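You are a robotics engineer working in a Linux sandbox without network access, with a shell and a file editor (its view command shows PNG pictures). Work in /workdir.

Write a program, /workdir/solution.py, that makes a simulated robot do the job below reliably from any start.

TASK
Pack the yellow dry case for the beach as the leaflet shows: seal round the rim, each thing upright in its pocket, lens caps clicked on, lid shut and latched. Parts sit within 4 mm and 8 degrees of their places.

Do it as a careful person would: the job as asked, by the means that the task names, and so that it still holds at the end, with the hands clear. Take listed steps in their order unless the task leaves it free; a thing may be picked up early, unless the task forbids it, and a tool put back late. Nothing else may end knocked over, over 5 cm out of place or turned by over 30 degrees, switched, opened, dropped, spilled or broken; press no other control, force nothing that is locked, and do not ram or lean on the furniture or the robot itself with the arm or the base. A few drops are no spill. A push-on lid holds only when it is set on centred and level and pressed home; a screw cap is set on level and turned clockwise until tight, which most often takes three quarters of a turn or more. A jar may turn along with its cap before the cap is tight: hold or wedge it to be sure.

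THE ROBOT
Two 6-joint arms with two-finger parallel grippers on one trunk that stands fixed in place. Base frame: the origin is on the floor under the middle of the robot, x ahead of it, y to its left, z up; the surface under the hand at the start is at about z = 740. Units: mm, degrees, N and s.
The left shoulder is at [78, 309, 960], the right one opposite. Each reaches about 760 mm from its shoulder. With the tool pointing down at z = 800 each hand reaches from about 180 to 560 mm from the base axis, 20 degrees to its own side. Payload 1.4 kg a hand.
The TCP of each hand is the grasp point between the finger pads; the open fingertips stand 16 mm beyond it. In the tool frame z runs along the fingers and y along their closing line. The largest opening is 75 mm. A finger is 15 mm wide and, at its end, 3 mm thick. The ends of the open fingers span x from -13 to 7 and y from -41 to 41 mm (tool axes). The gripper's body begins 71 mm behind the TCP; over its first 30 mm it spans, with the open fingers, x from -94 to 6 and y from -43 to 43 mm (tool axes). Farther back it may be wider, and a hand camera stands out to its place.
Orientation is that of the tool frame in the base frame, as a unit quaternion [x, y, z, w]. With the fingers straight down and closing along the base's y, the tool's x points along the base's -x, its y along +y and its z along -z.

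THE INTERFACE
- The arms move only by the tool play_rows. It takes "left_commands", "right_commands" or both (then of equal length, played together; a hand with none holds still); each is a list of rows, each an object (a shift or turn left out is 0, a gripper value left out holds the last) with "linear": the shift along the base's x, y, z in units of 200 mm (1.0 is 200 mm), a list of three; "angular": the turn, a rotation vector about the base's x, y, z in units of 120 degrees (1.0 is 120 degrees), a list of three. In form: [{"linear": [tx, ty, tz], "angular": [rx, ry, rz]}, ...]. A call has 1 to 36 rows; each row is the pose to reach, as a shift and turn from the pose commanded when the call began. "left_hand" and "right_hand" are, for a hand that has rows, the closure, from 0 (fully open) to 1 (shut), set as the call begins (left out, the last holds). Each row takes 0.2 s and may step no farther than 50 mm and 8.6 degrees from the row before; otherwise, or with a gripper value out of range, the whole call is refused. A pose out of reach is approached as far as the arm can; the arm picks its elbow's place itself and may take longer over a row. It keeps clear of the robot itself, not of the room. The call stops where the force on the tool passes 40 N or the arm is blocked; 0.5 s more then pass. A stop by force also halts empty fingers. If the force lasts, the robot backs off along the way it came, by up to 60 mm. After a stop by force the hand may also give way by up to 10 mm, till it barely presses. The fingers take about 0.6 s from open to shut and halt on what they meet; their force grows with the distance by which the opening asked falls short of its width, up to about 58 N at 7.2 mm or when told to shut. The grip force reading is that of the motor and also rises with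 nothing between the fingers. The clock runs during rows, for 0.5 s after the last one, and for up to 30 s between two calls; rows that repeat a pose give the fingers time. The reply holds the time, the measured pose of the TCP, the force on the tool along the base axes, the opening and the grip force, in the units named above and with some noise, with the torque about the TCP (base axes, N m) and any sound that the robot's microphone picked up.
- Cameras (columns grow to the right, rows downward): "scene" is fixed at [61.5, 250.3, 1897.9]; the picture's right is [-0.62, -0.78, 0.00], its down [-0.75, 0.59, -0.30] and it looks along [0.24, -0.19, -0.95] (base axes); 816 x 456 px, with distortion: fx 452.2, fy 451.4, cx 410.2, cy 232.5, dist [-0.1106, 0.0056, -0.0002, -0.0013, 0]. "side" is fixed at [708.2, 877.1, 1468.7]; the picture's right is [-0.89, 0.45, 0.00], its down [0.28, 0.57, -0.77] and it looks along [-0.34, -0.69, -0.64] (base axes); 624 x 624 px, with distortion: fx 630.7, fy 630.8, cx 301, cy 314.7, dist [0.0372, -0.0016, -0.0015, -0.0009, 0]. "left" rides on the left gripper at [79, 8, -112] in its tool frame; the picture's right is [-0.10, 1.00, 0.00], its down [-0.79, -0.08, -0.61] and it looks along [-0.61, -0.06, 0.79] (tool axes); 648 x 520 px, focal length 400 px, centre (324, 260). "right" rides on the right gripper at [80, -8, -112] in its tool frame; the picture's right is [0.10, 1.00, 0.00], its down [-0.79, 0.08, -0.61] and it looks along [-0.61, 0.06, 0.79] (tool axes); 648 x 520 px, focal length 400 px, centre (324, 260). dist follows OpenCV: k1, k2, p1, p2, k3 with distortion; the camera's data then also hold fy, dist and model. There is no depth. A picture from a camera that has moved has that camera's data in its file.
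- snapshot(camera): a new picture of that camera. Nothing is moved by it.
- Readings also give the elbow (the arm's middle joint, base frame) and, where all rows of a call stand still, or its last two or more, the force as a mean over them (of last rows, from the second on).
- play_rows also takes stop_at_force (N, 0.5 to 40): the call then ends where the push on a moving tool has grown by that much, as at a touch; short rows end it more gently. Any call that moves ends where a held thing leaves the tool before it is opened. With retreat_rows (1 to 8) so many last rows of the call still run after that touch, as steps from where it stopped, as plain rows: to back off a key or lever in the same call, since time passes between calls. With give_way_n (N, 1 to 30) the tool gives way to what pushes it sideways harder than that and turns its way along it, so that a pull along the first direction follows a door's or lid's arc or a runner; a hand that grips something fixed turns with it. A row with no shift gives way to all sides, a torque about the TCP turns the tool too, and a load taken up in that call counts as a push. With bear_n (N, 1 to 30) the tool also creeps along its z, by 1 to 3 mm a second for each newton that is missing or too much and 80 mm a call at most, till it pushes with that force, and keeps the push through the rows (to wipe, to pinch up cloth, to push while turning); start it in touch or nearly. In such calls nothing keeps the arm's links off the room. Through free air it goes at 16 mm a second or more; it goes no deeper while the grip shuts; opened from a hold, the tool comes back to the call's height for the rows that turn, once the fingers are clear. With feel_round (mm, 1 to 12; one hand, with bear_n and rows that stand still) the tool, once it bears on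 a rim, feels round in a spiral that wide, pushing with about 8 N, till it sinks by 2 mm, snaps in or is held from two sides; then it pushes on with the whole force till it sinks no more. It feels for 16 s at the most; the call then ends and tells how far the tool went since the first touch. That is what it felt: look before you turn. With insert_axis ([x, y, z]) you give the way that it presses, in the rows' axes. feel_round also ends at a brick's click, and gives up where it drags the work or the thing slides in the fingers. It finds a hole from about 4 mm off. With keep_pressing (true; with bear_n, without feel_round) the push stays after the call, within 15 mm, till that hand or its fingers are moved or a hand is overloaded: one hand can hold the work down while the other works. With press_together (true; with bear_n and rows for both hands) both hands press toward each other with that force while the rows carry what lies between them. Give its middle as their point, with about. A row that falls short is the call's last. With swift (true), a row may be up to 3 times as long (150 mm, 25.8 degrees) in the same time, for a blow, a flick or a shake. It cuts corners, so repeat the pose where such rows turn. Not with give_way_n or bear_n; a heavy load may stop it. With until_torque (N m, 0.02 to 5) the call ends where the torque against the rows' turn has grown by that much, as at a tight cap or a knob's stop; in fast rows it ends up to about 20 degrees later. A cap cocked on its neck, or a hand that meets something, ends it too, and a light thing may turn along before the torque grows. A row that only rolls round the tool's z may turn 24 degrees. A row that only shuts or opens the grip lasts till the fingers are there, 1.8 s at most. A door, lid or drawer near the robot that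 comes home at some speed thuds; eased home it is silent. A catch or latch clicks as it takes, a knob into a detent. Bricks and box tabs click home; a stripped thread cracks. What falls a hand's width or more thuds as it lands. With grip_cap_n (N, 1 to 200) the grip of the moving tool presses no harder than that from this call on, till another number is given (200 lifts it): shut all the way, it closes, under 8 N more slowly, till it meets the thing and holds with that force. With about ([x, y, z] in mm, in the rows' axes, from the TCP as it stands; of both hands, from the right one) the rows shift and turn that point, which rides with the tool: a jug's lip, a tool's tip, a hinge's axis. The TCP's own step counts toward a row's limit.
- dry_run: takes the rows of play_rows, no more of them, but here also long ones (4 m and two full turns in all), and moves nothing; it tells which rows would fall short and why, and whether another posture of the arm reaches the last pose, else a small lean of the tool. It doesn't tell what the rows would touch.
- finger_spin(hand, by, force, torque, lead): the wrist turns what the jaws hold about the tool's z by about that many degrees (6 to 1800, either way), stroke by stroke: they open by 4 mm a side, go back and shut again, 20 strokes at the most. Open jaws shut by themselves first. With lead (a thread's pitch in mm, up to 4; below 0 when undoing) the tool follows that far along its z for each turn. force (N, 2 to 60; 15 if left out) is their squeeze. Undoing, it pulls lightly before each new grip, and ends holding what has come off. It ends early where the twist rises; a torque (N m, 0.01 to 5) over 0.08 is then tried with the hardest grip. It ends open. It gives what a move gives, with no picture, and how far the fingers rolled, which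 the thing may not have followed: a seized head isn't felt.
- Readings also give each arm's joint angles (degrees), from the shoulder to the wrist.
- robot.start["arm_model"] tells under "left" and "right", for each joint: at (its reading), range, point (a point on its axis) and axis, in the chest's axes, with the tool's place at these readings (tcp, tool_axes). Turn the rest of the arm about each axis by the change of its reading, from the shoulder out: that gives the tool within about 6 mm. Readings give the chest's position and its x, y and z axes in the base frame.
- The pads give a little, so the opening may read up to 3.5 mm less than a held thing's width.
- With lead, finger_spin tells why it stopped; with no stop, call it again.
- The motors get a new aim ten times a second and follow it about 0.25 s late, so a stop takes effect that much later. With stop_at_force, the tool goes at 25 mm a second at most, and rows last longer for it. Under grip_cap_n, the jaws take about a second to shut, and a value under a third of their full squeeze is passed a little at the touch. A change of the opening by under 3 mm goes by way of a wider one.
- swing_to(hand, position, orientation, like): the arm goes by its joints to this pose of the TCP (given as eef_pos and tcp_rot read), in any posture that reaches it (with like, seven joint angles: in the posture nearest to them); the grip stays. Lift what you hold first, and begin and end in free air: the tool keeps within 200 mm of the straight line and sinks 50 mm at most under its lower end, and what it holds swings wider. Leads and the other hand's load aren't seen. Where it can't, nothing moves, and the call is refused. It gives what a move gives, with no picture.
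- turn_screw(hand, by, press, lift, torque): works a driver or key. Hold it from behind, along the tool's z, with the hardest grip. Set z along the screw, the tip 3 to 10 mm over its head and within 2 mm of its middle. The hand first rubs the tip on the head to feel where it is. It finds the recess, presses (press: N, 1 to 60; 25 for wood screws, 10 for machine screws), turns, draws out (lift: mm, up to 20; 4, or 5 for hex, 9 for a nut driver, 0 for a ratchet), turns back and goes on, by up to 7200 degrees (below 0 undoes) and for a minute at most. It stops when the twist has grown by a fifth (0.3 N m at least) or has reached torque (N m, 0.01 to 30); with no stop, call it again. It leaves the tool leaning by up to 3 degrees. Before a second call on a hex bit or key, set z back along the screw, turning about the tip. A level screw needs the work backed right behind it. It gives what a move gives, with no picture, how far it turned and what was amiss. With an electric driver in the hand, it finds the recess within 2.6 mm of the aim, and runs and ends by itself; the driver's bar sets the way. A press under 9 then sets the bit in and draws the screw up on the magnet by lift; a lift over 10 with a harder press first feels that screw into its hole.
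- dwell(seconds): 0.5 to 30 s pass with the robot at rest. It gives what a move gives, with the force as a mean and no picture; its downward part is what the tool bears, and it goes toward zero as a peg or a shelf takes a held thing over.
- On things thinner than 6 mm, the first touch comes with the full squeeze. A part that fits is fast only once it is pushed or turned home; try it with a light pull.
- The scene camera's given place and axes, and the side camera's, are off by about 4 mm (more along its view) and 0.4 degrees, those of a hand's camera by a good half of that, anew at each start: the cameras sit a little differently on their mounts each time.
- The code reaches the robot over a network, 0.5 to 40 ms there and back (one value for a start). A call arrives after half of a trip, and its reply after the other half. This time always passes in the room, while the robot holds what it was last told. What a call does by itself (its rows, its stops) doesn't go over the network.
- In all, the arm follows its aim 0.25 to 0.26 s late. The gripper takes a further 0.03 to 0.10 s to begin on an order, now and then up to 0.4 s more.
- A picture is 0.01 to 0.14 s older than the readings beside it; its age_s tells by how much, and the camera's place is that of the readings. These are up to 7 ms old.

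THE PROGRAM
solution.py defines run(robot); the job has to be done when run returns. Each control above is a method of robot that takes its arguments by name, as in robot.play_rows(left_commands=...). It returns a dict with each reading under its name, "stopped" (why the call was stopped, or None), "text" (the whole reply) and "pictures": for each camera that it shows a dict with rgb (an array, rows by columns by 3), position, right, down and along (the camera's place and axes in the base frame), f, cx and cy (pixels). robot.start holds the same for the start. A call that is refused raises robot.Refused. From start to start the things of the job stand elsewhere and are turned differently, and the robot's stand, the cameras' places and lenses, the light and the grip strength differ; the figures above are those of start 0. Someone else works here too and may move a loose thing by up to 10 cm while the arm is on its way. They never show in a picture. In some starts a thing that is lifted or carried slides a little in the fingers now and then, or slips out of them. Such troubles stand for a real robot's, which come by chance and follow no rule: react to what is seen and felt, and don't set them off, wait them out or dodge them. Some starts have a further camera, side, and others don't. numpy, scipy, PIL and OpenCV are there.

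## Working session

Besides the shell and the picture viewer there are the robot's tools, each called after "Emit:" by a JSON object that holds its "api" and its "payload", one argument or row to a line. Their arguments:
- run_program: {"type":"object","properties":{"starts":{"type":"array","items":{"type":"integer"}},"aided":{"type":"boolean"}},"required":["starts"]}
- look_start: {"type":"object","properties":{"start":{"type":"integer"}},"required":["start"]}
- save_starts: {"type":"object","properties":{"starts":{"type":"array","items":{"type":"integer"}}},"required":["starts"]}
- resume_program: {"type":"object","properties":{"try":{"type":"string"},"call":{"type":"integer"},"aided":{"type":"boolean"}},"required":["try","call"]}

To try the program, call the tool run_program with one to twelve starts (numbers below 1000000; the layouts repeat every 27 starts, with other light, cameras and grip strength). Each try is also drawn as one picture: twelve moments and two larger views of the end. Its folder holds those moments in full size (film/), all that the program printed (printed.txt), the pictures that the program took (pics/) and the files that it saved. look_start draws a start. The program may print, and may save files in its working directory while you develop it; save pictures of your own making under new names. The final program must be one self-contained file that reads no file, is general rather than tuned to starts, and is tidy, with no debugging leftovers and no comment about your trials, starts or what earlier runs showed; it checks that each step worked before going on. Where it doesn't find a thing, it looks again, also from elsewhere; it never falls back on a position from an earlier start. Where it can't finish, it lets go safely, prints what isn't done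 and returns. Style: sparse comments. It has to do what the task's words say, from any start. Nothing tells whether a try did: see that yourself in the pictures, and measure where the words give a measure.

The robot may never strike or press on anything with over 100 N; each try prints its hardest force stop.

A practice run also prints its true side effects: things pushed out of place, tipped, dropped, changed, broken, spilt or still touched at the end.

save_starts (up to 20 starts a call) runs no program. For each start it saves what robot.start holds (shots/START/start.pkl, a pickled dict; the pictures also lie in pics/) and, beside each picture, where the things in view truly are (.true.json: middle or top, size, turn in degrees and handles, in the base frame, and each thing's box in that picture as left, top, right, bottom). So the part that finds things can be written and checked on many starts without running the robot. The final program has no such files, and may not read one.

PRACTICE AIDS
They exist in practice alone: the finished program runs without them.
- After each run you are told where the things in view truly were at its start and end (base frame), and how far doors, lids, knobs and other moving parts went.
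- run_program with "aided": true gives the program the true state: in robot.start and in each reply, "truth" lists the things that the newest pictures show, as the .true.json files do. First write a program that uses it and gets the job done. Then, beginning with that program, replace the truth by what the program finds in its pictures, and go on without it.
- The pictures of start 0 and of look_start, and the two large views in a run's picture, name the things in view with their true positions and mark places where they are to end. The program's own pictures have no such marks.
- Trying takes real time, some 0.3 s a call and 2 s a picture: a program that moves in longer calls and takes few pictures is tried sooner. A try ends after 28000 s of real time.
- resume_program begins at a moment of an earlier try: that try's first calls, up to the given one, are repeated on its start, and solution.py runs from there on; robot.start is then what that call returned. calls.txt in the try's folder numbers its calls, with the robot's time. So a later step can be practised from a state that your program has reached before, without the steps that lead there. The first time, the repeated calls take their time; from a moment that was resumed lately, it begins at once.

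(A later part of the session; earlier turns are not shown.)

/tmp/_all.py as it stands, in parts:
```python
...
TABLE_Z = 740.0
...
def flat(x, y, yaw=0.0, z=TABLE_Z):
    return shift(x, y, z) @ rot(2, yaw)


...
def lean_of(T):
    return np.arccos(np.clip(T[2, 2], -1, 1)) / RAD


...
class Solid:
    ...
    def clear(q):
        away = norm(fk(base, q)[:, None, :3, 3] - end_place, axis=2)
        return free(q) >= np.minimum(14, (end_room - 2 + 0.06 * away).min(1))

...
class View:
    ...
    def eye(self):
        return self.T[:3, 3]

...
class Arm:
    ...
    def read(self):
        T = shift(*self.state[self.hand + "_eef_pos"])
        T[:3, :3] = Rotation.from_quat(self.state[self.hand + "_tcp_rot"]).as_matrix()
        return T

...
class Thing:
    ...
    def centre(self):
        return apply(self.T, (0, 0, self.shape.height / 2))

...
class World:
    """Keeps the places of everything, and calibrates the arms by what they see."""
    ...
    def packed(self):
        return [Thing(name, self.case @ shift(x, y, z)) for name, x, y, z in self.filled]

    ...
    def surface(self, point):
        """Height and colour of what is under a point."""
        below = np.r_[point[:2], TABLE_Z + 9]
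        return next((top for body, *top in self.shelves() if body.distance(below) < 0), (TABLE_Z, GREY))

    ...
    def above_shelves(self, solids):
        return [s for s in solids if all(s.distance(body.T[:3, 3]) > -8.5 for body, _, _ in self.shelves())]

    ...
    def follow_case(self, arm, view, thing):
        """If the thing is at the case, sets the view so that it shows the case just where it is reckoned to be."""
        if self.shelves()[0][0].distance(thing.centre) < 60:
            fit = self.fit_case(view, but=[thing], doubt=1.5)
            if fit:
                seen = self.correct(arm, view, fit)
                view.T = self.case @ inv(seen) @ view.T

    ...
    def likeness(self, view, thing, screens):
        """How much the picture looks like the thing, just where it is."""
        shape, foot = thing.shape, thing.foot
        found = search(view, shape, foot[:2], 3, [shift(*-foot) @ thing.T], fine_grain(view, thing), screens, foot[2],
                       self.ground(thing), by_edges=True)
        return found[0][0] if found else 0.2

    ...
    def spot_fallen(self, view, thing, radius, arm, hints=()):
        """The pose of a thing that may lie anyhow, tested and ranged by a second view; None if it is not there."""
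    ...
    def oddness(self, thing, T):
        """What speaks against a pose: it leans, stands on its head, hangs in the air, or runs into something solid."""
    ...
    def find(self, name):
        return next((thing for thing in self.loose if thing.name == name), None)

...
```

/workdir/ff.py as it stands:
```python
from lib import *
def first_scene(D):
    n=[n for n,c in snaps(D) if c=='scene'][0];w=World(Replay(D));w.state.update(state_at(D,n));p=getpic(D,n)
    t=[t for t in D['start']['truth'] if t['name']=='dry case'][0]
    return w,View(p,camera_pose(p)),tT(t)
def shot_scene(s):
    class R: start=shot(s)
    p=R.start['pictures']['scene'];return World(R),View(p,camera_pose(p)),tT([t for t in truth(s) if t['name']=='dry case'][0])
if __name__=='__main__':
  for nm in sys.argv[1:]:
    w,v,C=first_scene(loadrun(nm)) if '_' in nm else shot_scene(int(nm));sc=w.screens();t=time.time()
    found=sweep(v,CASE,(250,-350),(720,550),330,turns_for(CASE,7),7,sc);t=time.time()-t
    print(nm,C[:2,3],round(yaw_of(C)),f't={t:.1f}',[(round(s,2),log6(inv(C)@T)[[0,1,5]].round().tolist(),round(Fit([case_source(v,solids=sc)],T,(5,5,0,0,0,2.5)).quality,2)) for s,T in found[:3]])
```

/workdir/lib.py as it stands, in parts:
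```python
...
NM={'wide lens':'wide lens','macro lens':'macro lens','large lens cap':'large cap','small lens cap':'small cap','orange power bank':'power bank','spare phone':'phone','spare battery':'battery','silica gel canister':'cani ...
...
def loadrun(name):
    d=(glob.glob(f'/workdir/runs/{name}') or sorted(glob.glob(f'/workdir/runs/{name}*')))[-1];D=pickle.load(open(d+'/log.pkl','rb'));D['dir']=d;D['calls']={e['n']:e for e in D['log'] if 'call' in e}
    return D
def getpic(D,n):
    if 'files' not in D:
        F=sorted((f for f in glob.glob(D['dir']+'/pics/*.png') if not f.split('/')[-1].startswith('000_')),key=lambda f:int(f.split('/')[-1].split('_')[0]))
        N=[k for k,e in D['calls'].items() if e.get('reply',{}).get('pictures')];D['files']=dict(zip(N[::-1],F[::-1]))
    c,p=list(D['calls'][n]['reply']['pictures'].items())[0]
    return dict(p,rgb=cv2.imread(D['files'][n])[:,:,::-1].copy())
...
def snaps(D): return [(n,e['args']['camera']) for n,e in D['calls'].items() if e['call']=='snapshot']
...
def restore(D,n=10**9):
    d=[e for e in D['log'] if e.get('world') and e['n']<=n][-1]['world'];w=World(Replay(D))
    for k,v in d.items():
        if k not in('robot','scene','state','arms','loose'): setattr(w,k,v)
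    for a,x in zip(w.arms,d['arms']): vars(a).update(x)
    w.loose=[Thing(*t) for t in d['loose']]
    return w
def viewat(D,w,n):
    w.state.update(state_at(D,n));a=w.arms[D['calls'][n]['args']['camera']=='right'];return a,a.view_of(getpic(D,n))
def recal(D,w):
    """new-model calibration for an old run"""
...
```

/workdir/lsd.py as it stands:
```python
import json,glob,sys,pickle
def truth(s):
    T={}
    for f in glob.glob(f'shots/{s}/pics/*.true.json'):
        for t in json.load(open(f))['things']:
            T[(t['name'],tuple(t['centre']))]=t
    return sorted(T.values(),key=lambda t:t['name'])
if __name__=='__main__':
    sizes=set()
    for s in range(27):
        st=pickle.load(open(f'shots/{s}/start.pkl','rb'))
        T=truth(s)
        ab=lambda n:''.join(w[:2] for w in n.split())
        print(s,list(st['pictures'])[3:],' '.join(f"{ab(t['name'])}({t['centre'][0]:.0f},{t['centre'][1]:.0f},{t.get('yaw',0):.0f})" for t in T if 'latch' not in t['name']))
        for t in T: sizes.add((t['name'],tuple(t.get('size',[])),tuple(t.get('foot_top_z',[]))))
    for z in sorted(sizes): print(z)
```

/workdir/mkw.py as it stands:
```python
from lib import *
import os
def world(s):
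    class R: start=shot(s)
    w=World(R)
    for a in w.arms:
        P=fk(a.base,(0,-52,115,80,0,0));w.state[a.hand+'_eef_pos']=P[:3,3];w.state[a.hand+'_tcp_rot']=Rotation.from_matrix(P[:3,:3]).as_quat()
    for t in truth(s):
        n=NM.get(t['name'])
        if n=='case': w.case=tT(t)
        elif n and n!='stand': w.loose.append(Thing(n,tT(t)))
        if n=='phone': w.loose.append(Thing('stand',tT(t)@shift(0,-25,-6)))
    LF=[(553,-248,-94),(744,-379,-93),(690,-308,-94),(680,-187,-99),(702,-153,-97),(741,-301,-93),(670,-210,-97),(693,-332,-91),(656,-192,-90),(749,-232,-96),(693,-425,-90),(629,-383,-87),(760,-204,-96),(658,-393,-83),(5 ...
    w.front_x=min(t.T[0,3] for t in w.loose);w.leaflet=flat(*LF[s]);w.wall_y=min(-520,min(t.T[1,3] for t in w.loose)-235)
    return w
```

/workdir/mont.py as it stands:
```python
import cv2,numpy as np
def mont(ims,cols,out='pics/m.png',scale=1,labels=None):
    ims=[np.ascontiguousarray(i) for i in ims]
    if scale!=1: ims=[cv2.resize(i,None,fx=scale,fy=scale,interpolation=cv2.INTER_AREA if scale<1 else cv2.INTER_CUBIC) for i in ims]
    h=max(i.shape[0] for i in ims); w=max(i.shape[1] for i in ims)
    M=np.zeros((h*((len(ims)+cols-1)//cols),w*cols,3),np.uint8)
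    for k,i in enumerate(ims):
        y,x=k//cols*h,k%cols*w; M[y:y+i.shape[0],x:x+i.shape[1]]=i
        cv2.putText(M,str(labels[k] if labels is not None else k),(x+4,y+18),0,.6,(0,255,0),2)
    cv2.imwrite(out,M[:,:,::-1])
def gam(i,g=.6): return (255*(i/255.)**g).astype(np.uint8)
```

```bash
cd /workdir && cat ff3.py | head -40; cat > /tmp/a.py <<'E'
from lib import *
import lib
lib.NOTE=lambda tag,fit=None,**k: print('   ',tag,k) if tag!='case' else None
_w=World.weigh
def weigh(self,view,thing,T,screens,eye,depth):
    m,U=_w(self,view,thing,T,screens,eye,depth)
    sc=screens if self.surface(Thing(thing.name,T).centre)[0]==TABLE_Z else self.above_shelves(screens)
    print('      ',depth,round(m,2),'like',round(self.likeness(view,Thing(thing.name,U),sc),2),'odd',round(self.oddness(thing,U),2),Thing(thing.name,U).centre.round(),U[2,:3].round(1));return m,U
World.weigh=weigh
for s,a,b,pt in ((217,243,245,(571,-44,788)),(220,222,224,(571,92,788)),(220,227,229,(563,-168,770)),(233,247,249,(546,72,755))):
    D=loadrun(f'038_start{s}');S=[n for n,c in snaps(D) if c!='scene'];a=max(k for k in S if k<b)
    w=restore(D,a);t=w.find('phone');t.T=flat(*pt[:2],0,max(pt[2]-33,740))
    print(s,[x for x in D['calls'][b]['reply']['truth'] if 'phone' in x['name']])
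    arm,v=viewat(D,w,a);w.follow_case(arm,v,t)
    w.look_at=lambda *a,**k: viewat(D,w,b)
    T=w.spot_fallen(v,t,78,arm,[])
E
OMP_NUM_THREADS=1 python3 - < /tmp/a.py | cut -c1-250 | head -90
```

```text
from ff import *
import os,lib
if sys.argv[1]=='new': exec(compile(lib._src.replace('np.mgrid[330:800:12, -400:650:12]','np.mgrid[330:660:10, -300:600:10]'),'x','exec'),globals())
names=[d.split('/')[-1] for d in sorted(glob.glob('runs/02[578]*')+glob.glob('runs/031*')) if os.path.exists(d+'/log.pkl')]+['133','127','128','150']
tot=np.zeros(3,int)
for nm in names:
    w,v,C=first_scene(loadrun(nm)) if '_' in nm else shot_scene(int(nm));s=int(nm.split('start')[-1]);v=View(v.picture,v.T)
    w.view_scene=lambda r=0:v;w.find_furniture();un=w.place_roughly()
    tr=[(NM[t['name']],np.array(t['centre'][:2])) for k in (s%27,s%27+108,s%27+135) for t in truth(k) if t['name'] in NM]
    tr+=[('stand',(tT(t)@shift(0,-25))[:2,3]) for t in truth(s%27) if t['name']=='spare phone']
    wrong=[t.name for t in w.loose if min(norm(t.centre[:2]-c) for n,c in tr+[(t.name,0)] if n==t.name)>30];fx=min(c[0] for n,c in tr)-w.front_x
    tot+=len(wrong),len(un),w.leaflet is None
    if wrong or un or fx<25 or fx>95 or w.leaflet is None: print(nm[-7:],wrong,[t.name for t in un],int(fx),'NOLEAF'*(w.leaflet is None),end=' | ')
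print(len(names),tot)
217 [{'name': 'spare phone', 'centre': [567.0, -41.0, 796.0], 'size': [132.0, 9.0, 66.0], 'yaw': -109.0, 'tilt': 90, 'foot_top_z': [791.0, 800.0]}]
       5 1.38 like 0.6 odd 0.0 [569. -41. 788.] [ 0.1  1.  -0. ]
       5 0.72 like 0.41 odd 0.1 [508. -97. 773.] [ 0. -0. -1.]
       5 0.74 like 0.31 odd 0.0 [509. -97. 769.] [-0. -0.  1.]
       5 1.08 like 0.56 odd 0.15 [567. -41. 800.] [-0.   0.9 -0.3]
       5 0.32 like 0.5 odd 0.29 [499. -96. 774.] [-0.  -0.5 -0.9]
       5 1.16 like 0.58 odd 0.15 [568. -41. 797.] [0.  0.9 0.3]
       5 0.46 like 0.53 odd 0.15 [493. -97. 771.] [ 0.  -0.5  0.9]
       5 0.4 like 0.39 odd 0.09 [492. -37. 781.] [ 0. -1. -0.]
       5 0.17 like 0.38 odd 0.31 [494. -53. 772.] [ 0. -1. -0.]
       5 0.07 like 0.37 odd 0.44 [510. -95. 776.] [ 0.   0.5 -0.9]
    guess {'name': 'phone', 'merits': array([137.61, 116.17, 107.9 ])}
       10 1.41 like 0.56 odd 0.0 [567. -42. 794.] [ 0.  1. -0.]
       10 1.42 like 0.63 odd 0.0 [570. -42. 796.] [0.  1.  0.2]
       10 1.42 like 0.62 odd 0.0 [570. -42. 796.] [-0.   1.  -0.2]
    spot {'name': 'phone', 'radius': 0, 'merit': np.float64(1.47)}
    spot {'name': 'phone', 'radius': 0, 'merit': np.float64(1.44)}
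    fallen {'name': 'phone', 'merits': array([278.47, 258.38, 249.56]), 'at': array([578.89, -47.13, 781.06]), 'up': array([-0.,  1.,  0.]), 'bedded': True}
220 [{'name': 'spare phone', 'centre': [563.0, 90.0, 817.0], 'size': [132.0, 9.0, 66.0], 'yaw': -92.0, 'tilt': 7, 'foot_top_z': [776.0, 858.0]}]
       5 1.01 like 0.42 odd 0.0 [581. 114. 773.] [ 0.  -1.  -0.1]
       5 0.77 like 0.41 odd 0.0 [575.  95. 784.] [ 0. -1.  0.]
       5 0.76 like 0.38 odd 0.0 [553. 114. 811.] [-0. -0.  1.]
       5 0.92 like 0.4 odd 0.25 [563.  90. 815.] [-0.1 -0.  -1. ]
       5 0.8 like 0.37 odd 0.1 [566. 114. 807.] [ 0. -0. -1.]
       5 1.01 like 0.4 odd 0.15 [563.  90. 815.] [ 0.1 -0.   1. ]
       5 0.73 like 0.34 odd 0.1 [566. 134. 806.] [-0. -0. -1.]
       5 0.88 like 0.35 odd 0.0 [582. 155. 775.] [ 0.  -1.  -0.1]
       5 0.6 like 0.3 odd 0.1 [500.  49. 831.] [ 0.5  0.  -0.9]
       5 0.73 like 0.3 odd 0.0 [536. 128. 804.] [ 0. -0.  1.]
    guess {'name': 'phone', 'merits': array([101.46, 100.65,  91.62,  87.5 ])}
       10 0.79 like 0.39 odd 0.0 [575. 113. 776.] [-0. -1. -0.]
       10 0.76 like 0.27 odd 0.15 [563.  90. 815.] [ 0.1 -0.   1. ]
       10 0.76 like 0.26 odd 0.25 [563.  91. 818.] [-0.1  0.  -1. ]
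       10 0.42 like 0.3 odd 0.26 [577. 157. 782.] [-0.1 -1.  -0.1]
    spot {'name': 'phone', 'radius': 0, 'merit': np.float64(0.94)}
    spot {'name': 'phone', 'radius': 0, 'merit': np.float64(0.96)}
    fallen {'name': 'phone', 'merits': array([180.12, 176.19, 168.1 , 129.26]), 'at': array([574.61, 113.13, 776.25]), 'up': array([-0.  , -1.  , -0.05]), 'bedded': False}
220 [{'name': 'spare phone', 'centre': [563.0, 90.0, 817.0], 'size': [132.0, 9.0, 66.0], 'yaw': -92.0, 'tilt': 7, 'foot_top_z': [776.0, 858.0]}]
       5 1.13 like 0.65 odd 0.0 [ 559. -171.  787.] [-0.   0.1  1. ]
       5 1.02 like 0.65 odd 0.1 [ 559. -171.  788.] [ 0.   0.1 -1. ]
       5 0.32 like 0.29 odd 0.15 [ 505. -252.  790.] [ 0.  -0.1  1. ]
       5 0.74 like 0.66 odd 0.1 [ 503. -250.  789.] [ 0.   0.1 -1. ]
       5 0.73 like 0.63 odd 0.15 [ 505. -245.  825.] [ 1.   0.1 -0. ]
       5 0.76 like 0.65 odd 0.15 [ 505. -244.  826.] [-1.  -0.1 -0. ]
       5 1.0 like 0.65 odd 0.0 [ 556. -189.  817.] [-0.4 -0.   0.9]
       5 0.9 like 0.65 odd 0.1 [ 556. -189.  817.] [ 0.4 -0.  -0.9]
       5 0.96 like 0.64 odd 0.0 [ 576. -194.  821.] [ 0.5 -0.   0.9]
       5 0.86 like 0.64 odd 0.1 [ 576. -194.  821.] [-0.5 -0.  -0.9]
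    guess {'name': 'phone', 'merits': array([113.04, 102.14,  99.89,  95.75,  89.76])}
       10 0.84 like 0.55 odd 0.4 [ 573. -169.  743.] [-0.  0.  1.]
       10 0.97 like 0.56 odd 0.16 [ 564. -163.  781.] [ 0.  -0.1 -1. ]
       10 0.88 like 0.48 odd 0.05 [ 566. -185.  789.] [-0.4 -0.1  0.9]
       10 0.8 like 0.5 odd 0.15 [ 579. -194.  816.] [0.4 0.1 0.9]
       10 0.59 like 0.4 odd 0.1 [ 561. -185.  812.] [ 0.4 -0.1 -0.9]
    spot {'name': 'phone', 'radius': 0, 'merit': np.float64(1.11)}
    spot {'name': 'phone', 'radius': 0, 'merit': np.float64(0.92)}
    fallen {'name': 'phone', 'merits': array([196.81, 198.92, 188.29, 176.14, 149.03]), 'at': array([ 564.17, -163.18,  781.44]), 'up': array([ 0.04, -0.11, -0.99]), 'bedded': False}
233 [{'name': 'spare phone', 'centre': [524.0, 87.0, 816.0], 'size': [132.0, 9.0, 66.0], 'yaw': -93.0, 'tilt': 43, 'foot_top_z': [787.0, 846.0]}]
       5 0.95 like 0.63 odd 0.18 [538.  97. 748.] [ 0. -1. -0.]
       5 0.96 like 0.63 odd 0.2 [538.  61. 745.] [ 0. -1.  0.]
       5 1.09 like 0.64 odd 0.17 [540.  74. 775.] [ 0.1 -0.5  0.8]
       5 0.99 like 0.64 odd 0.25 [540.  73. 773.] [-0.1 -0.5 -0.8]
       5 1.05 like 0.65 odd 0.25 [539.  68. 763.] [ 0.  -0.8 -0.6]
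       5 1.13 like 0.66 odd 0.18 [539.  68. 763.] [-0.  -0.8  0.6]
       5 0.89 like 0.66 odd 0.22 [543.  95. 761.] [ 0.1 -0.9  0.5]
       5 0.87 like 0.68 odd 0.27 [543.  95. 760.] [-0.1 -0.9 -0.5]
       5 0.74 like 0.5 odd 0.25 [553.  94. 775.] [ 0.1 -0.  -1. ]
       5 0.81 like 0.57 odd 0.24 [554.  95. 771.] [-0.1 -0.1  1. ]
    guess {'name': 'phone', 'merits': array([113.1 , 108.8 , 105.29,  98.81,  95.92])}
       10 0.56 like 0.42 odd 0.15 [528.  72. 810.] [ 0.  -0.8  0.6]
       10 0.91 like 0.56 odd 0.15 [526.  79. 813.] [ 0.1 -0.7  0.8]
       10 0.48 like 0.41 odd 0.26 [528.  73. 810.] [ 0.  -0.8 -0.6]
       10 0.7 like 0.51 odd 0.25 [529.  80. 809.] [-0.1 -0.6 -0.8]
       10 0.15 like 0.27 odd 0.21 [537.  61. 739.] [ 0. -1.  0.]
    fallen {'name': 'phone', 'merits': array([169.17, 199.41, 153.14, 169.29, 110.55]), 'at': array([526.05,  78.87, 812.76]), 'up': array([ 0.09, -0.65,  0.75]), 'bedded': False}
```

```bash
cd /workdir && grep -c " fallen " runs/0*/o.txt | grep -v ":0" | sed 's/runs.//;s/.o.txt//' | tr '\n' ' '; echo; head -30 sk3.py | cut -c1-260
```

```text
023_start19:19 024_start11:33 024_start12:1 024_start19:1 024_start6:18 025_start27:5 025_start28:4 025_start30:4 025_start32:18 025_start36:3 025_start40:14 025_start42:3 025_start43:3 025_start44:14 025_start45:7 025_start47:13 027_start20:1 027_start23:2 027_start24:2 027_start26:4 027_start5:53 028_start23:2 028_start5:28 031_start34:1 035_start59:2 036_start185:1 037_start198:6 038_start217:13 038_start219:4 038_start220:13 038_start222:2 038_start224:2 038_start226:3 038_start228:4 038_start231:2 038_start233:5 038_start236:1 
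from mkw import *
import lib
lib.NOTE=lambda t,**k: print('   ',t,k) if t=='straighten' else 0
Arm.creep=lambda *a,**k:None
for s in map(int,sys.argv[1:]):
    w=world(s)
    for place in PLACES:
        name=place[0];th=w.find(name)
        if th is None: w.filled.append(place);continue
        if name in('phone','card'):
            ch,th=choose(w,place);h=ch[0];th=h.thing;g=th.T@h.reach
            print(s,name,h.arm.hand,len(ch)-1,round(ch[-1].cost),w.overlean(th,g))
            if w.overlean(th,g)>.5: print('   ->',w.overlean(th,straighten(w,h,g)))
        w.loose.remove(th);w.filled.append(place)
```

```bash
cd /workdir && cat > fl.py <<'E'
from lib import *
import lib,collections
def events():
    for d in sorted(glob.glob('/workdir/runs/0*/o.txt')):
        if ' fallen ' not in open(d).read(): continue
        run=d.split('/')[-2]
        try: D=loadrun(run)
        except Exception as e: continue
        S=[n for n,c in snaps(D) if c!='scene'];cnt=collections.Counter()
        for i,e in enumerate(D['log']):
            if e.get('tag')!='fallen': continue
            b=e['n'];a=max(k for k in S if k<b);key=(e['name'],*np.round(np.array(e['at'])[:2]/40))
            cnt[key]+=1
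            if cnt[key]>2: continue
            r=[x['radius'] for x in D['log'][:i] if x.get('tag')=='spot' and x['n']==a and x['name']==e['name'] and x['radius']]
            yield run,D,e,a,b,(r or [50])[0]
def setup(D,e,a,b):
    w=restore(D,a)
    if len(w.arms[0].errors)!=12: w=recal(D,w)
    tr=[(np.array(x['centre']),x.get('tilt',0),x['yaw']) for n in (a,b) for x in D['calls'][n]['reply'].get('truth',[]) if NM.get(x['name'])==e['name']]
    c=[t for t in w.loose if t.name==e['name']]
    t=max(c,key=lambda t:min([norm(t.centre-p) for p,_,_ in tr]+[30])-norm(t.centre-e['at'])/100)
    tr=[x for x in tr if all(norm(o.centre-x[0])>9 for o in w.loose+w.packed() if o.name==t.name and o is not t)]
    arm,v=viewat(D,w,a);ray=v.T[:3,:3]@(0,-.28,.96);z=755
    for _ in range(2): pt=v.eye+ray*(z-v.eye[2])/ray[2];z=w.surface(pt)[0]+12
    t.T=flat(*pt[:2],0,max(pt[2]-t.shape.height/2,740));w.follow_case(arm,v,t)
    w.look_at=lambda *a,**k: viewat(D,w,b)
    return w,t,arm,v,tr
def error(t,T,tr):
    return min([(norm(Thing(t.name,T).centre-p),min(abs(lean_of(T)-l),abs(180-lean_of(T)-l))) for p,l,y in tr]+[(999,0)])
E
cat > /tmp/a.py <<'E'
from fl import *
import os
part=int(sys.argv[1]);os.makedirs('/tmp/fl',exist_ok=True)
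_w=World.weigh;C=[]
def weigh(self,view,thing,T,screens,eye,depth):
    m,U=_w(self,view,thing,T,screens,eye,depth);C.append((depth,m,U,view,screens));return m,U
World.weigh=weigh
for k,(run,D,e,a,b,r) in enumerate(events()):
    if k%2!=part: continue
    try: w,t,arm,v,tr=setup(D,e,a,b)
    except Exception as x: print(run,b,'skip',repr(x)[:50]);continue
    C.clear();T=w.spot_fallen(v,t,r,arm,[])
    print(run,b,t.name,'near' if any(norm(p[:2]-t.centre[:2])<r*1.2 for p,_,_ in tr) else 'far',None if T is None else np.round(error(t,T,tr)),flush=True)
    del w.look_at;w.robot=None
    for x in w.arms: x.robot=None
    w.state.pop('pictures',None)
    for c in C: c[3].slopes={}
    pickle.dump((run,b,w,t,arm,tr,r,C),open(f'/tmp/fl/{run}_{b}.pkl','wb'))
E
export OMP_NUM_THREADS=1; df -h /tmp | tail -1; (timeout 560 python3 - 0 < /tmp/a.py > /tmp/o0.txt 2>&1 & timeout 560 python3 - 1 < /tmp/a.py > /tmp/o1.txt 2>&1; wait); sort /tmp/o0.txt /tmp/o1.txt | sed 's/_start/_/' | tr '\n' '|' | cut -c1-7000
```

```text
/dev/vda        252G   11G   72G  13% /
023_19 125 wide lens far None|023_19 166 wide lens far None|023_19 174 wide lens far None|023_19 43 skip IndexError('list index out of range')|023_19 47 skip IndexError('list index out of range')|023_19 55 skip IndexError('list index out of range')|023_19 60 skip IndexError('list index out of range')|023_19 70 skip IndexError('list index out of range')|023_19 75 skip IndexError('list index out of range')|024_11 1301 battery near [4. 0.]|024_11 1754 battery near [3. 0.]|024_11 1868 battery near [2. 0.]|024_11 398 battery near [4. 0.]|024_11 402 battery near [4. 0.]|024_11 410 battery far None|024_11 418 battery far None|024_11 422 battery far None|024_11 427 battery near None|024_11 434 battery near [2. 0.]|024_11 438 battery near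 None|024_11 454 battery near [4. 0.]|024_11 458 battery near [3. 0.]|024_11 462 battery far None|024_11 467 battery far None|024_11 483 battery far None|024_11 510 battery far None|024_11 627 battery near [2. 0.]|024_12 532 card near [1. 0.]|024_19 560 card near [ 2. 23.]|024_6 327 battery far None|024_6 335 battery far None|024_6 339 battery far None|024_6 349 battery far None|024_6 358 battery near None|024_6 363 battery far None|024_6 368 battery far None|024_6 374 battery far None|024_6 401 battery far None|024_6 405 battery far None|024_6 409 battery far None|024_6 414 battery far None|024_6 427 battery far None|024_6 431 battery far None|025_27 101 wide lens near [3. 0.]|025_27 120 wide lens near [3. 0.]|025_27 219 large cap near [4. 0.]|025_27 585 card near [1. 0.]|025_27 595 card near [1. 0.]|025_28 128 macro lens near None|025_28 134 macro lens near None|025_28 67 seal near [2. 3.]|025_28 73 seal near [1. 1.]|025_30 205 small cap near [3. 0.]|025_30 372 battery near [3. 0.]|025_30 377 battery far None|025_30 384 battery near [4. 0.]|025_32 176 small cap near [2. 0.]|025_32 246 phone near [14.  0.]|025_32 264 phone near [15.  0.]|025_32 319 phone near None|025_32 355 battery near [2. 0.]|025_32 361 battery far None|025_32 367 battery far None|025_32 377 battery near [1. 0.]|025_32 381 battery far None|025_32 387 battery near None|025_32 407 battery far None|025_32 517 canister near [2. 0.]|025_32 523 canister near [4. 0.]|025_32 527 canister near [2. 0.]|025_36 125 macro lens near [2. 1.]|025_36 131 macro lens near None|025_40 104 wide lens near [2. 0.]|025_40 386 canister near [2. 0.]|025_40 398 canister near [2. 0.]|025_40 464 canister far None|025_40 624 card near [0. 0.]|025_42 225 large cap near [4. 0.]|025_42 360 phone near [1. 1.]|025_42 453 battery near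 [5. 0.]|025_43 130 wide lens near [2. 1.]|025_43 328 battery near [1. 0.]|025_43 458 card reader near [2. 0.]|025_44 294 battery near None|025_44 300 battery near [1. 0.]|025_44 314 battery near [1. 0.]|025_44 318 battery far [175.  80.]|025_44 324 battery near [0. 0.]|025_44 329 battery far None|025_44 343 battery far None|025_44 352 battery near [1. 0.]|025_44 404 canister far None|025_44 409 canister near None|025_44 426 canister far None|025_44 432 canister far None|025_44 468 card reader near [2. 0.]|025_45 145 wide lens near [4. 0.]|025_45 379 battery near [6. 0.]|025_45 385 battery near [1. 0.]|025_45 397 battery far None|025_45 432 canister near [6. 0.]|025_45 440 canister near [5. 0.]|025_45 546 card near [5. 0.]|025_47 210 wide lens near [1. 1.]|025_47 220 wide lens near [1. 1.]|025_47 224 wide lens near None|
```

```bash
cd /workdir && sed -i "s|    if k%2!=part: continue|    if k%2!=part or os.path.exists(f'/tmp/fl/{run}_{b}.pkl') or run<'025': continue|" /tmp/a.py && cp /tmp/a.py fl1.py; export OMP_NUM_THREADS=1; (timeout 570 python3 - 0 < /tmp/a.py > /tmp/o0.txt 2>&1 & timeout 570 python3 - 1 < /tmp/a.py > /tmp/o1.txt 2>&1; wait); sort /tmp/o0.txt /tmp/o1.txt | sed 's/_start/_/' | tr '\n' '|' | cut -c1-7000; du -sh /tmp/fl
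```

```text
025_47 260 wide lens far None|025_47 269 wide lens far None|025_47 279 wide lens far None|025_47 284 wide lens far None|025_47 288 wide lens far None|027_20 334 battery far None|027_23 201 power bank near [4. 0.]|027_23 234 battery near [5. 0.]|027_24 417 card near [2. 4.]|027_24 590 card near [4. 1.]|027_26 122 macro lens near [1. 0.]|027_26 469 card near [14.  0.]|027_26 481 card near [14.  0.]|027_5 1003 card far None|027_5 1007 card far None|027_5 1011 card far None|027_5 1022 card far None|027_5 1026 card far None|027_5 1033 card near [5. 2.]|027_5 300 battery near None|027_5 305 battery far None|027_5 313 battery near [2. 0.]|027_5 329 battery near None|027_5 334 battery far None|027_5 342 battery near None|027_5 398 battery near None|027_5 403 battery far [369.  43.]|027_5 415 battery far [371.  49.]|027_5 488 battery near None|027_5 524 battery far None|027_5 536 battery far None|027_5 552 battery far None|027_5 565 battery near [2. 0.]|027_5 592 canister near None|027_5 613 canister near None|027_5 624 canister near None|027_5 629 canister far None|027_5 717 card near [22.  0.]|027_5 722 card far None|027_5 732 card far None|027_5 736 card far None|027_5 741 card near [53. 87.]|027_5 820 card near None|027_5 825 card far None|027_5 833 card far None|027_5 838 card near [ 8. 90.]|027_5 84 wide lens near [1. 0.]|027_5 880 card near [17.  0.]|027_5 932 card near [104.  90.]|027_5 951 card near None|027_5 956 card far None|027_5 964 card far None|027_5 968 card far None|027_5 973 card near None|027_5 978 card far None|027_5 982 card far None|027_5 990 card far None|027_5 998 card far None|028_23 284 battery near [4. 0.]|028_23 98 wide lens near [3. 0.]|028_5 217 power bank near [52.  0.]|028_5 316 phone near [6. 0.]|028_5 329 phone near None|028_5 333 phone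 near [12. 11.]|028_5 346 phone near None|028_5 351 phone far None|028_5 372 phone near None|028_5 376 phone near [3. 1.]|028_5 393 phone near [4. 1.]|028_5 406 phone near None|028_5 428 phone far None|028_5 550 battery near None|
2.8G	/tmp/fl
```

```bash
cd /workdir && ls && wc -l src/*.py && grep -c thud runs/038*/o.txt; cat final.py | head -60
```

```text
armerr.py
bench.py
bshow.py
cal.py
case.pkl
casedim.py
cmds.py
dev
dims.py
dm.py
ed.py
faces.py
fb.py
fc.py
fd.py
fd.sh
feas.py
ff.py
ff2.py
ff3.py
final.py
fitcase.py
fl.py
fl1.py
fs.py
g.sh
hf.py
idb.py
ih.py
ih2.py
ih3.py
ins.py
jam.py
jam2.py
je.py
kal.py
kal2.py
kb.py
lag.py
lay.py
lib.py
lib6.py
lsd.py
lt.py
m.py
mk.py
mk2.py
mkw.py
mont.py
ov.py
pics
pm.py
res.py
rt.py
runs
se.py
shots
sk.py
sk2.py
sk3.py
sl.py
solution.py
sq.py
src
src_v1
src_v2
src_v3
src_v4
src_v5
src_v6
src_v7
src_v8
src_v9
start0
sv.py
sv0.txt
sv1.txt
t.py
t2.py
tj.py
tp.py
tr.py
tt.py
wl.py
   139 src/a_geom.py
   147 src/b_shapes.py
   157 src/c_plan.py
   497 src/d_vision.py
   204 src/e_arm.py
   616 src/f_world.py
   327 src/g_grasp.py
   526 src/h_pack.py
   198 src/i_close.py
  2811 total
runs/038_start217/o.txt:0
runs/038_start219/o.txt:0
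runs/038_start220/o.txt:0
runs/038_start222/o.txt:1
runs/038_start224/o.txt:1
runs/038_start226/o.txt:0
runs/038_start228/o.txt:0
runs/038_start231/o.txt:1
runs/038_start233/o.txt:0
runs/038_start236/o.txt:1
import glob,re,ast,builtins,sys
s=''.join(open(f).read() for f in sorted(glob.glob('/workdir/src/*.py')))
s=re.sub(r'^ *NOTE\(.*\n','',s,flags=re.M);t=ast.parse(s)
open(sys.argv[1],'w').write(s)
loads={n.id for n in ast.walk(t) if isinstance(n,ast.Name) and isinstance(n.ctx,ast.Load)}|{n.attr for n in ast.walk(t) if isinstance(n,ast.Attribute) and isinstance(n.ctx,ast.Load)}
defs={n.id for n in ast.walk(t) if isinstance(n,ast.Name) and isinstance(n.ctx,ast.Store)}|{n.name for n in ast.walk(t) if isinstance(n,(ast.FunctionDef,ast.ClassDef))}|{(a.asname or a.name) for n in ast.walk(t) if isinstance(n,(ast.Import,ast.ImportFrom)) for a in n.names}|{n.arg for n in ast.walk(t) if isinstance(n,ast.arg)}|{n.name for n in ast.walk(t) if isinstance(n,ast.ExceptHandler) and n.name}
print('unused',(defs|{n.attr for n in ast.walk(t) if isinstance(n,ast.Attribute) and isinstance(n.ctx,ast.Store)})-loads)
print('undefined',{n.id for n in ast.walk(t) if isinstance(n,ast.Name)}-defs-set(dir(builtins)))
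for f in ast.walk(t):
    if isinstance(f,ast.FunctionDef):
        L={n.id for n in ast.walk(f) if isinstance(n,ast.Name) and isinstance(n.ctx,ast.Load)}
        S={n.id for n in ast.walk(f) if isinstance(n,ast.Name) and isinstance(n.ctx,ast.Store)}|{a.arg for a in f.args.args}
        if S-L-{'_'}: print(f.name,S-L-{'_'})
print(len(s.split('\n')),'lines; over 120:',sum(len(l)>120 for l in s.split('\n')))
```

```bash
cd /workdir && python3 - solution.py < final.py && grep -n "truth\|NOTE\|open(\|pickle\|np.load\|imwrite" solution.py | head; grep -n "print(" solution.py | head -20; cp -r src src_v10; sed -n 1,40p solution.py; tail -80 solution.py
```

```text
unused {'__init__', 'run', '_'}
undefined set()
2777 lines; over 120: 0
2761:        print("Stopped: %s. Not done: %s." % (trouble, ", ".join(missing)))
2766:            print("The %s arm stays where it is: %s." % (arm.hand, trouble))
2776:    print("The case is packed, shut and latched.")
"""Packs the dry case in the leaflet's order, shuts the lid and latches it.

The scene camera finds the things roughly. The hand cameras fit edge models of the
case and of each thing; the case also serves as the target that calibrates the arms.
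Lengths are in mm, angles in degrees, poses are 4 x 4 matrices.
"""
import heapq
import itertools
from contextlib import suppress
from copy import copy
from functools import lru_cache

import cv2
import numpy as np
from numpy.linalg import inv, norm
from scipy.sparse.csgraph import dijkstra
from scipy.spatial import ConvexHull
from scipy.spatial.transform import Rotation

RAD = np.pi / 180
HANDS = ("left", "right")
TABLE_Z = 740.0
HOVER = 55.0


# ---------------------------------------------------------------- geometry

def rot(axis, angle):
    """Rotation about axis 0, 1 or 2; the angle may be an array."""
    a = np.asarray(angle, float) * RAD
    i, j = (axis + 1) % 3, (axis + 2) % 3
    T = np.zeros(a.shape + (4, 4))
    T[..., axis, axis] = T[..., 3, 3] = 1
    T[..., i, i] = T[..., j, j] = np.cos(a)
    T[..., j, i], T[..., i, j] = np.sin(a), -np.sin(a)
    return T


def shift(x=0.0, y=0.0, z=0.0):
    T = np.eye(4)
            if self.side and self.is_held(arm):
                # The wrist is the softest joint, so the push is made by bending it.
                lever = arm.pose[:3, :3] @ (WRIST - (0, 0, WRIST_LINK))
                step = np.cross(lever, self.world.case[:3, 0]) / 78 + (0, 0, 0.2)
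                press_home(arm, step, clicks, 42, 9 + 2 * len(self.tried))
        self.release(arm)
        return arm.clicks > clicks


def is_shut(world):
    """Whether the lid's yellow handle shows at the front of the case."""
    handle = np.array(list(itertools.product(range(-16, 17, 4), (-106, -102, -98), [56])))
    view, case = world.view_case((0, -70, LIP_Z))
    colours = colours_at(view, apply(case, handle))
    return len(colours) > 0 and np.mean(colours[:, 0] > 1.8 * colours[:, 2]) > 0.7


def shut_lid(world):
    lid = Flap(world)
    for _ in range(4):
        with suppress(Setback):
            world.view_case((0, 20, LIP_Z))
            lid.shut(range(0, 40, 3))
        lid.angle = 0
        with suppress(Setback):
            if is_shut(world):
                return
        lid.angle = LID_OPEN
    raise Setback("the lid does not shut")


def latch_angle(world, side):
    """The widest angle at which a view from above shows the latch's black tip."""
    view, case = world.view_case((side * 55, -105, 45))
    tip = np.array(list(itertools.product(range(-10, 11, 4), [-5], (47, 50))))
    for angle in range(LATCH_OPEN, 0, -5):
        colours = colours_at(view, apply(case @ latch_frame(side, angle), tip))
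        if len(colours) and np.mean(colours.max(1) < 0.48) > 0.6:
            return angle
    return 0


def shut_latch(world, side):
    latch = Flap(world, side)
    with suppress(Setback):
        world.view_case((side * 55, -80, LIP_Z))
    for _ in range(6):
        if latch.shut((0, 4, 8, 12)):
            latch.angle = 0
            return
        latch.angle = max(latch_angle(world, side), 5)
    raise Setback("a latch does not catch")


# ---------------------------------------------------------------- the job

def run(robot):
    world = World(robot)
    try:
        world.survey()
        finish(world)
    except (Setback, robot.Refused) as trouble:
        missing = [place[0] for place in PLACES if place not in world.filled]
        missing += ["lid"] * bool(world.lid) + ["latch" for angle in world.latches.values() if angle]
        print("Stopped: %s. Not done: %s." % (trouble, ", ".join(missing)))
    for arm in world.arms:
        try:
            world.park(arm)
        except Setback as trouble:
            print("The %s arm stays where it is: %s." % (arm.hand, trouble))


def finish(world):
    for place in PLACES:
        if place not in world.filled:
            pack(world, place)
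    shut_lid(world)
    for side in (-1, 1):
        shut_latch(world, side)
    print("The case is packed, shut and latched.")
```

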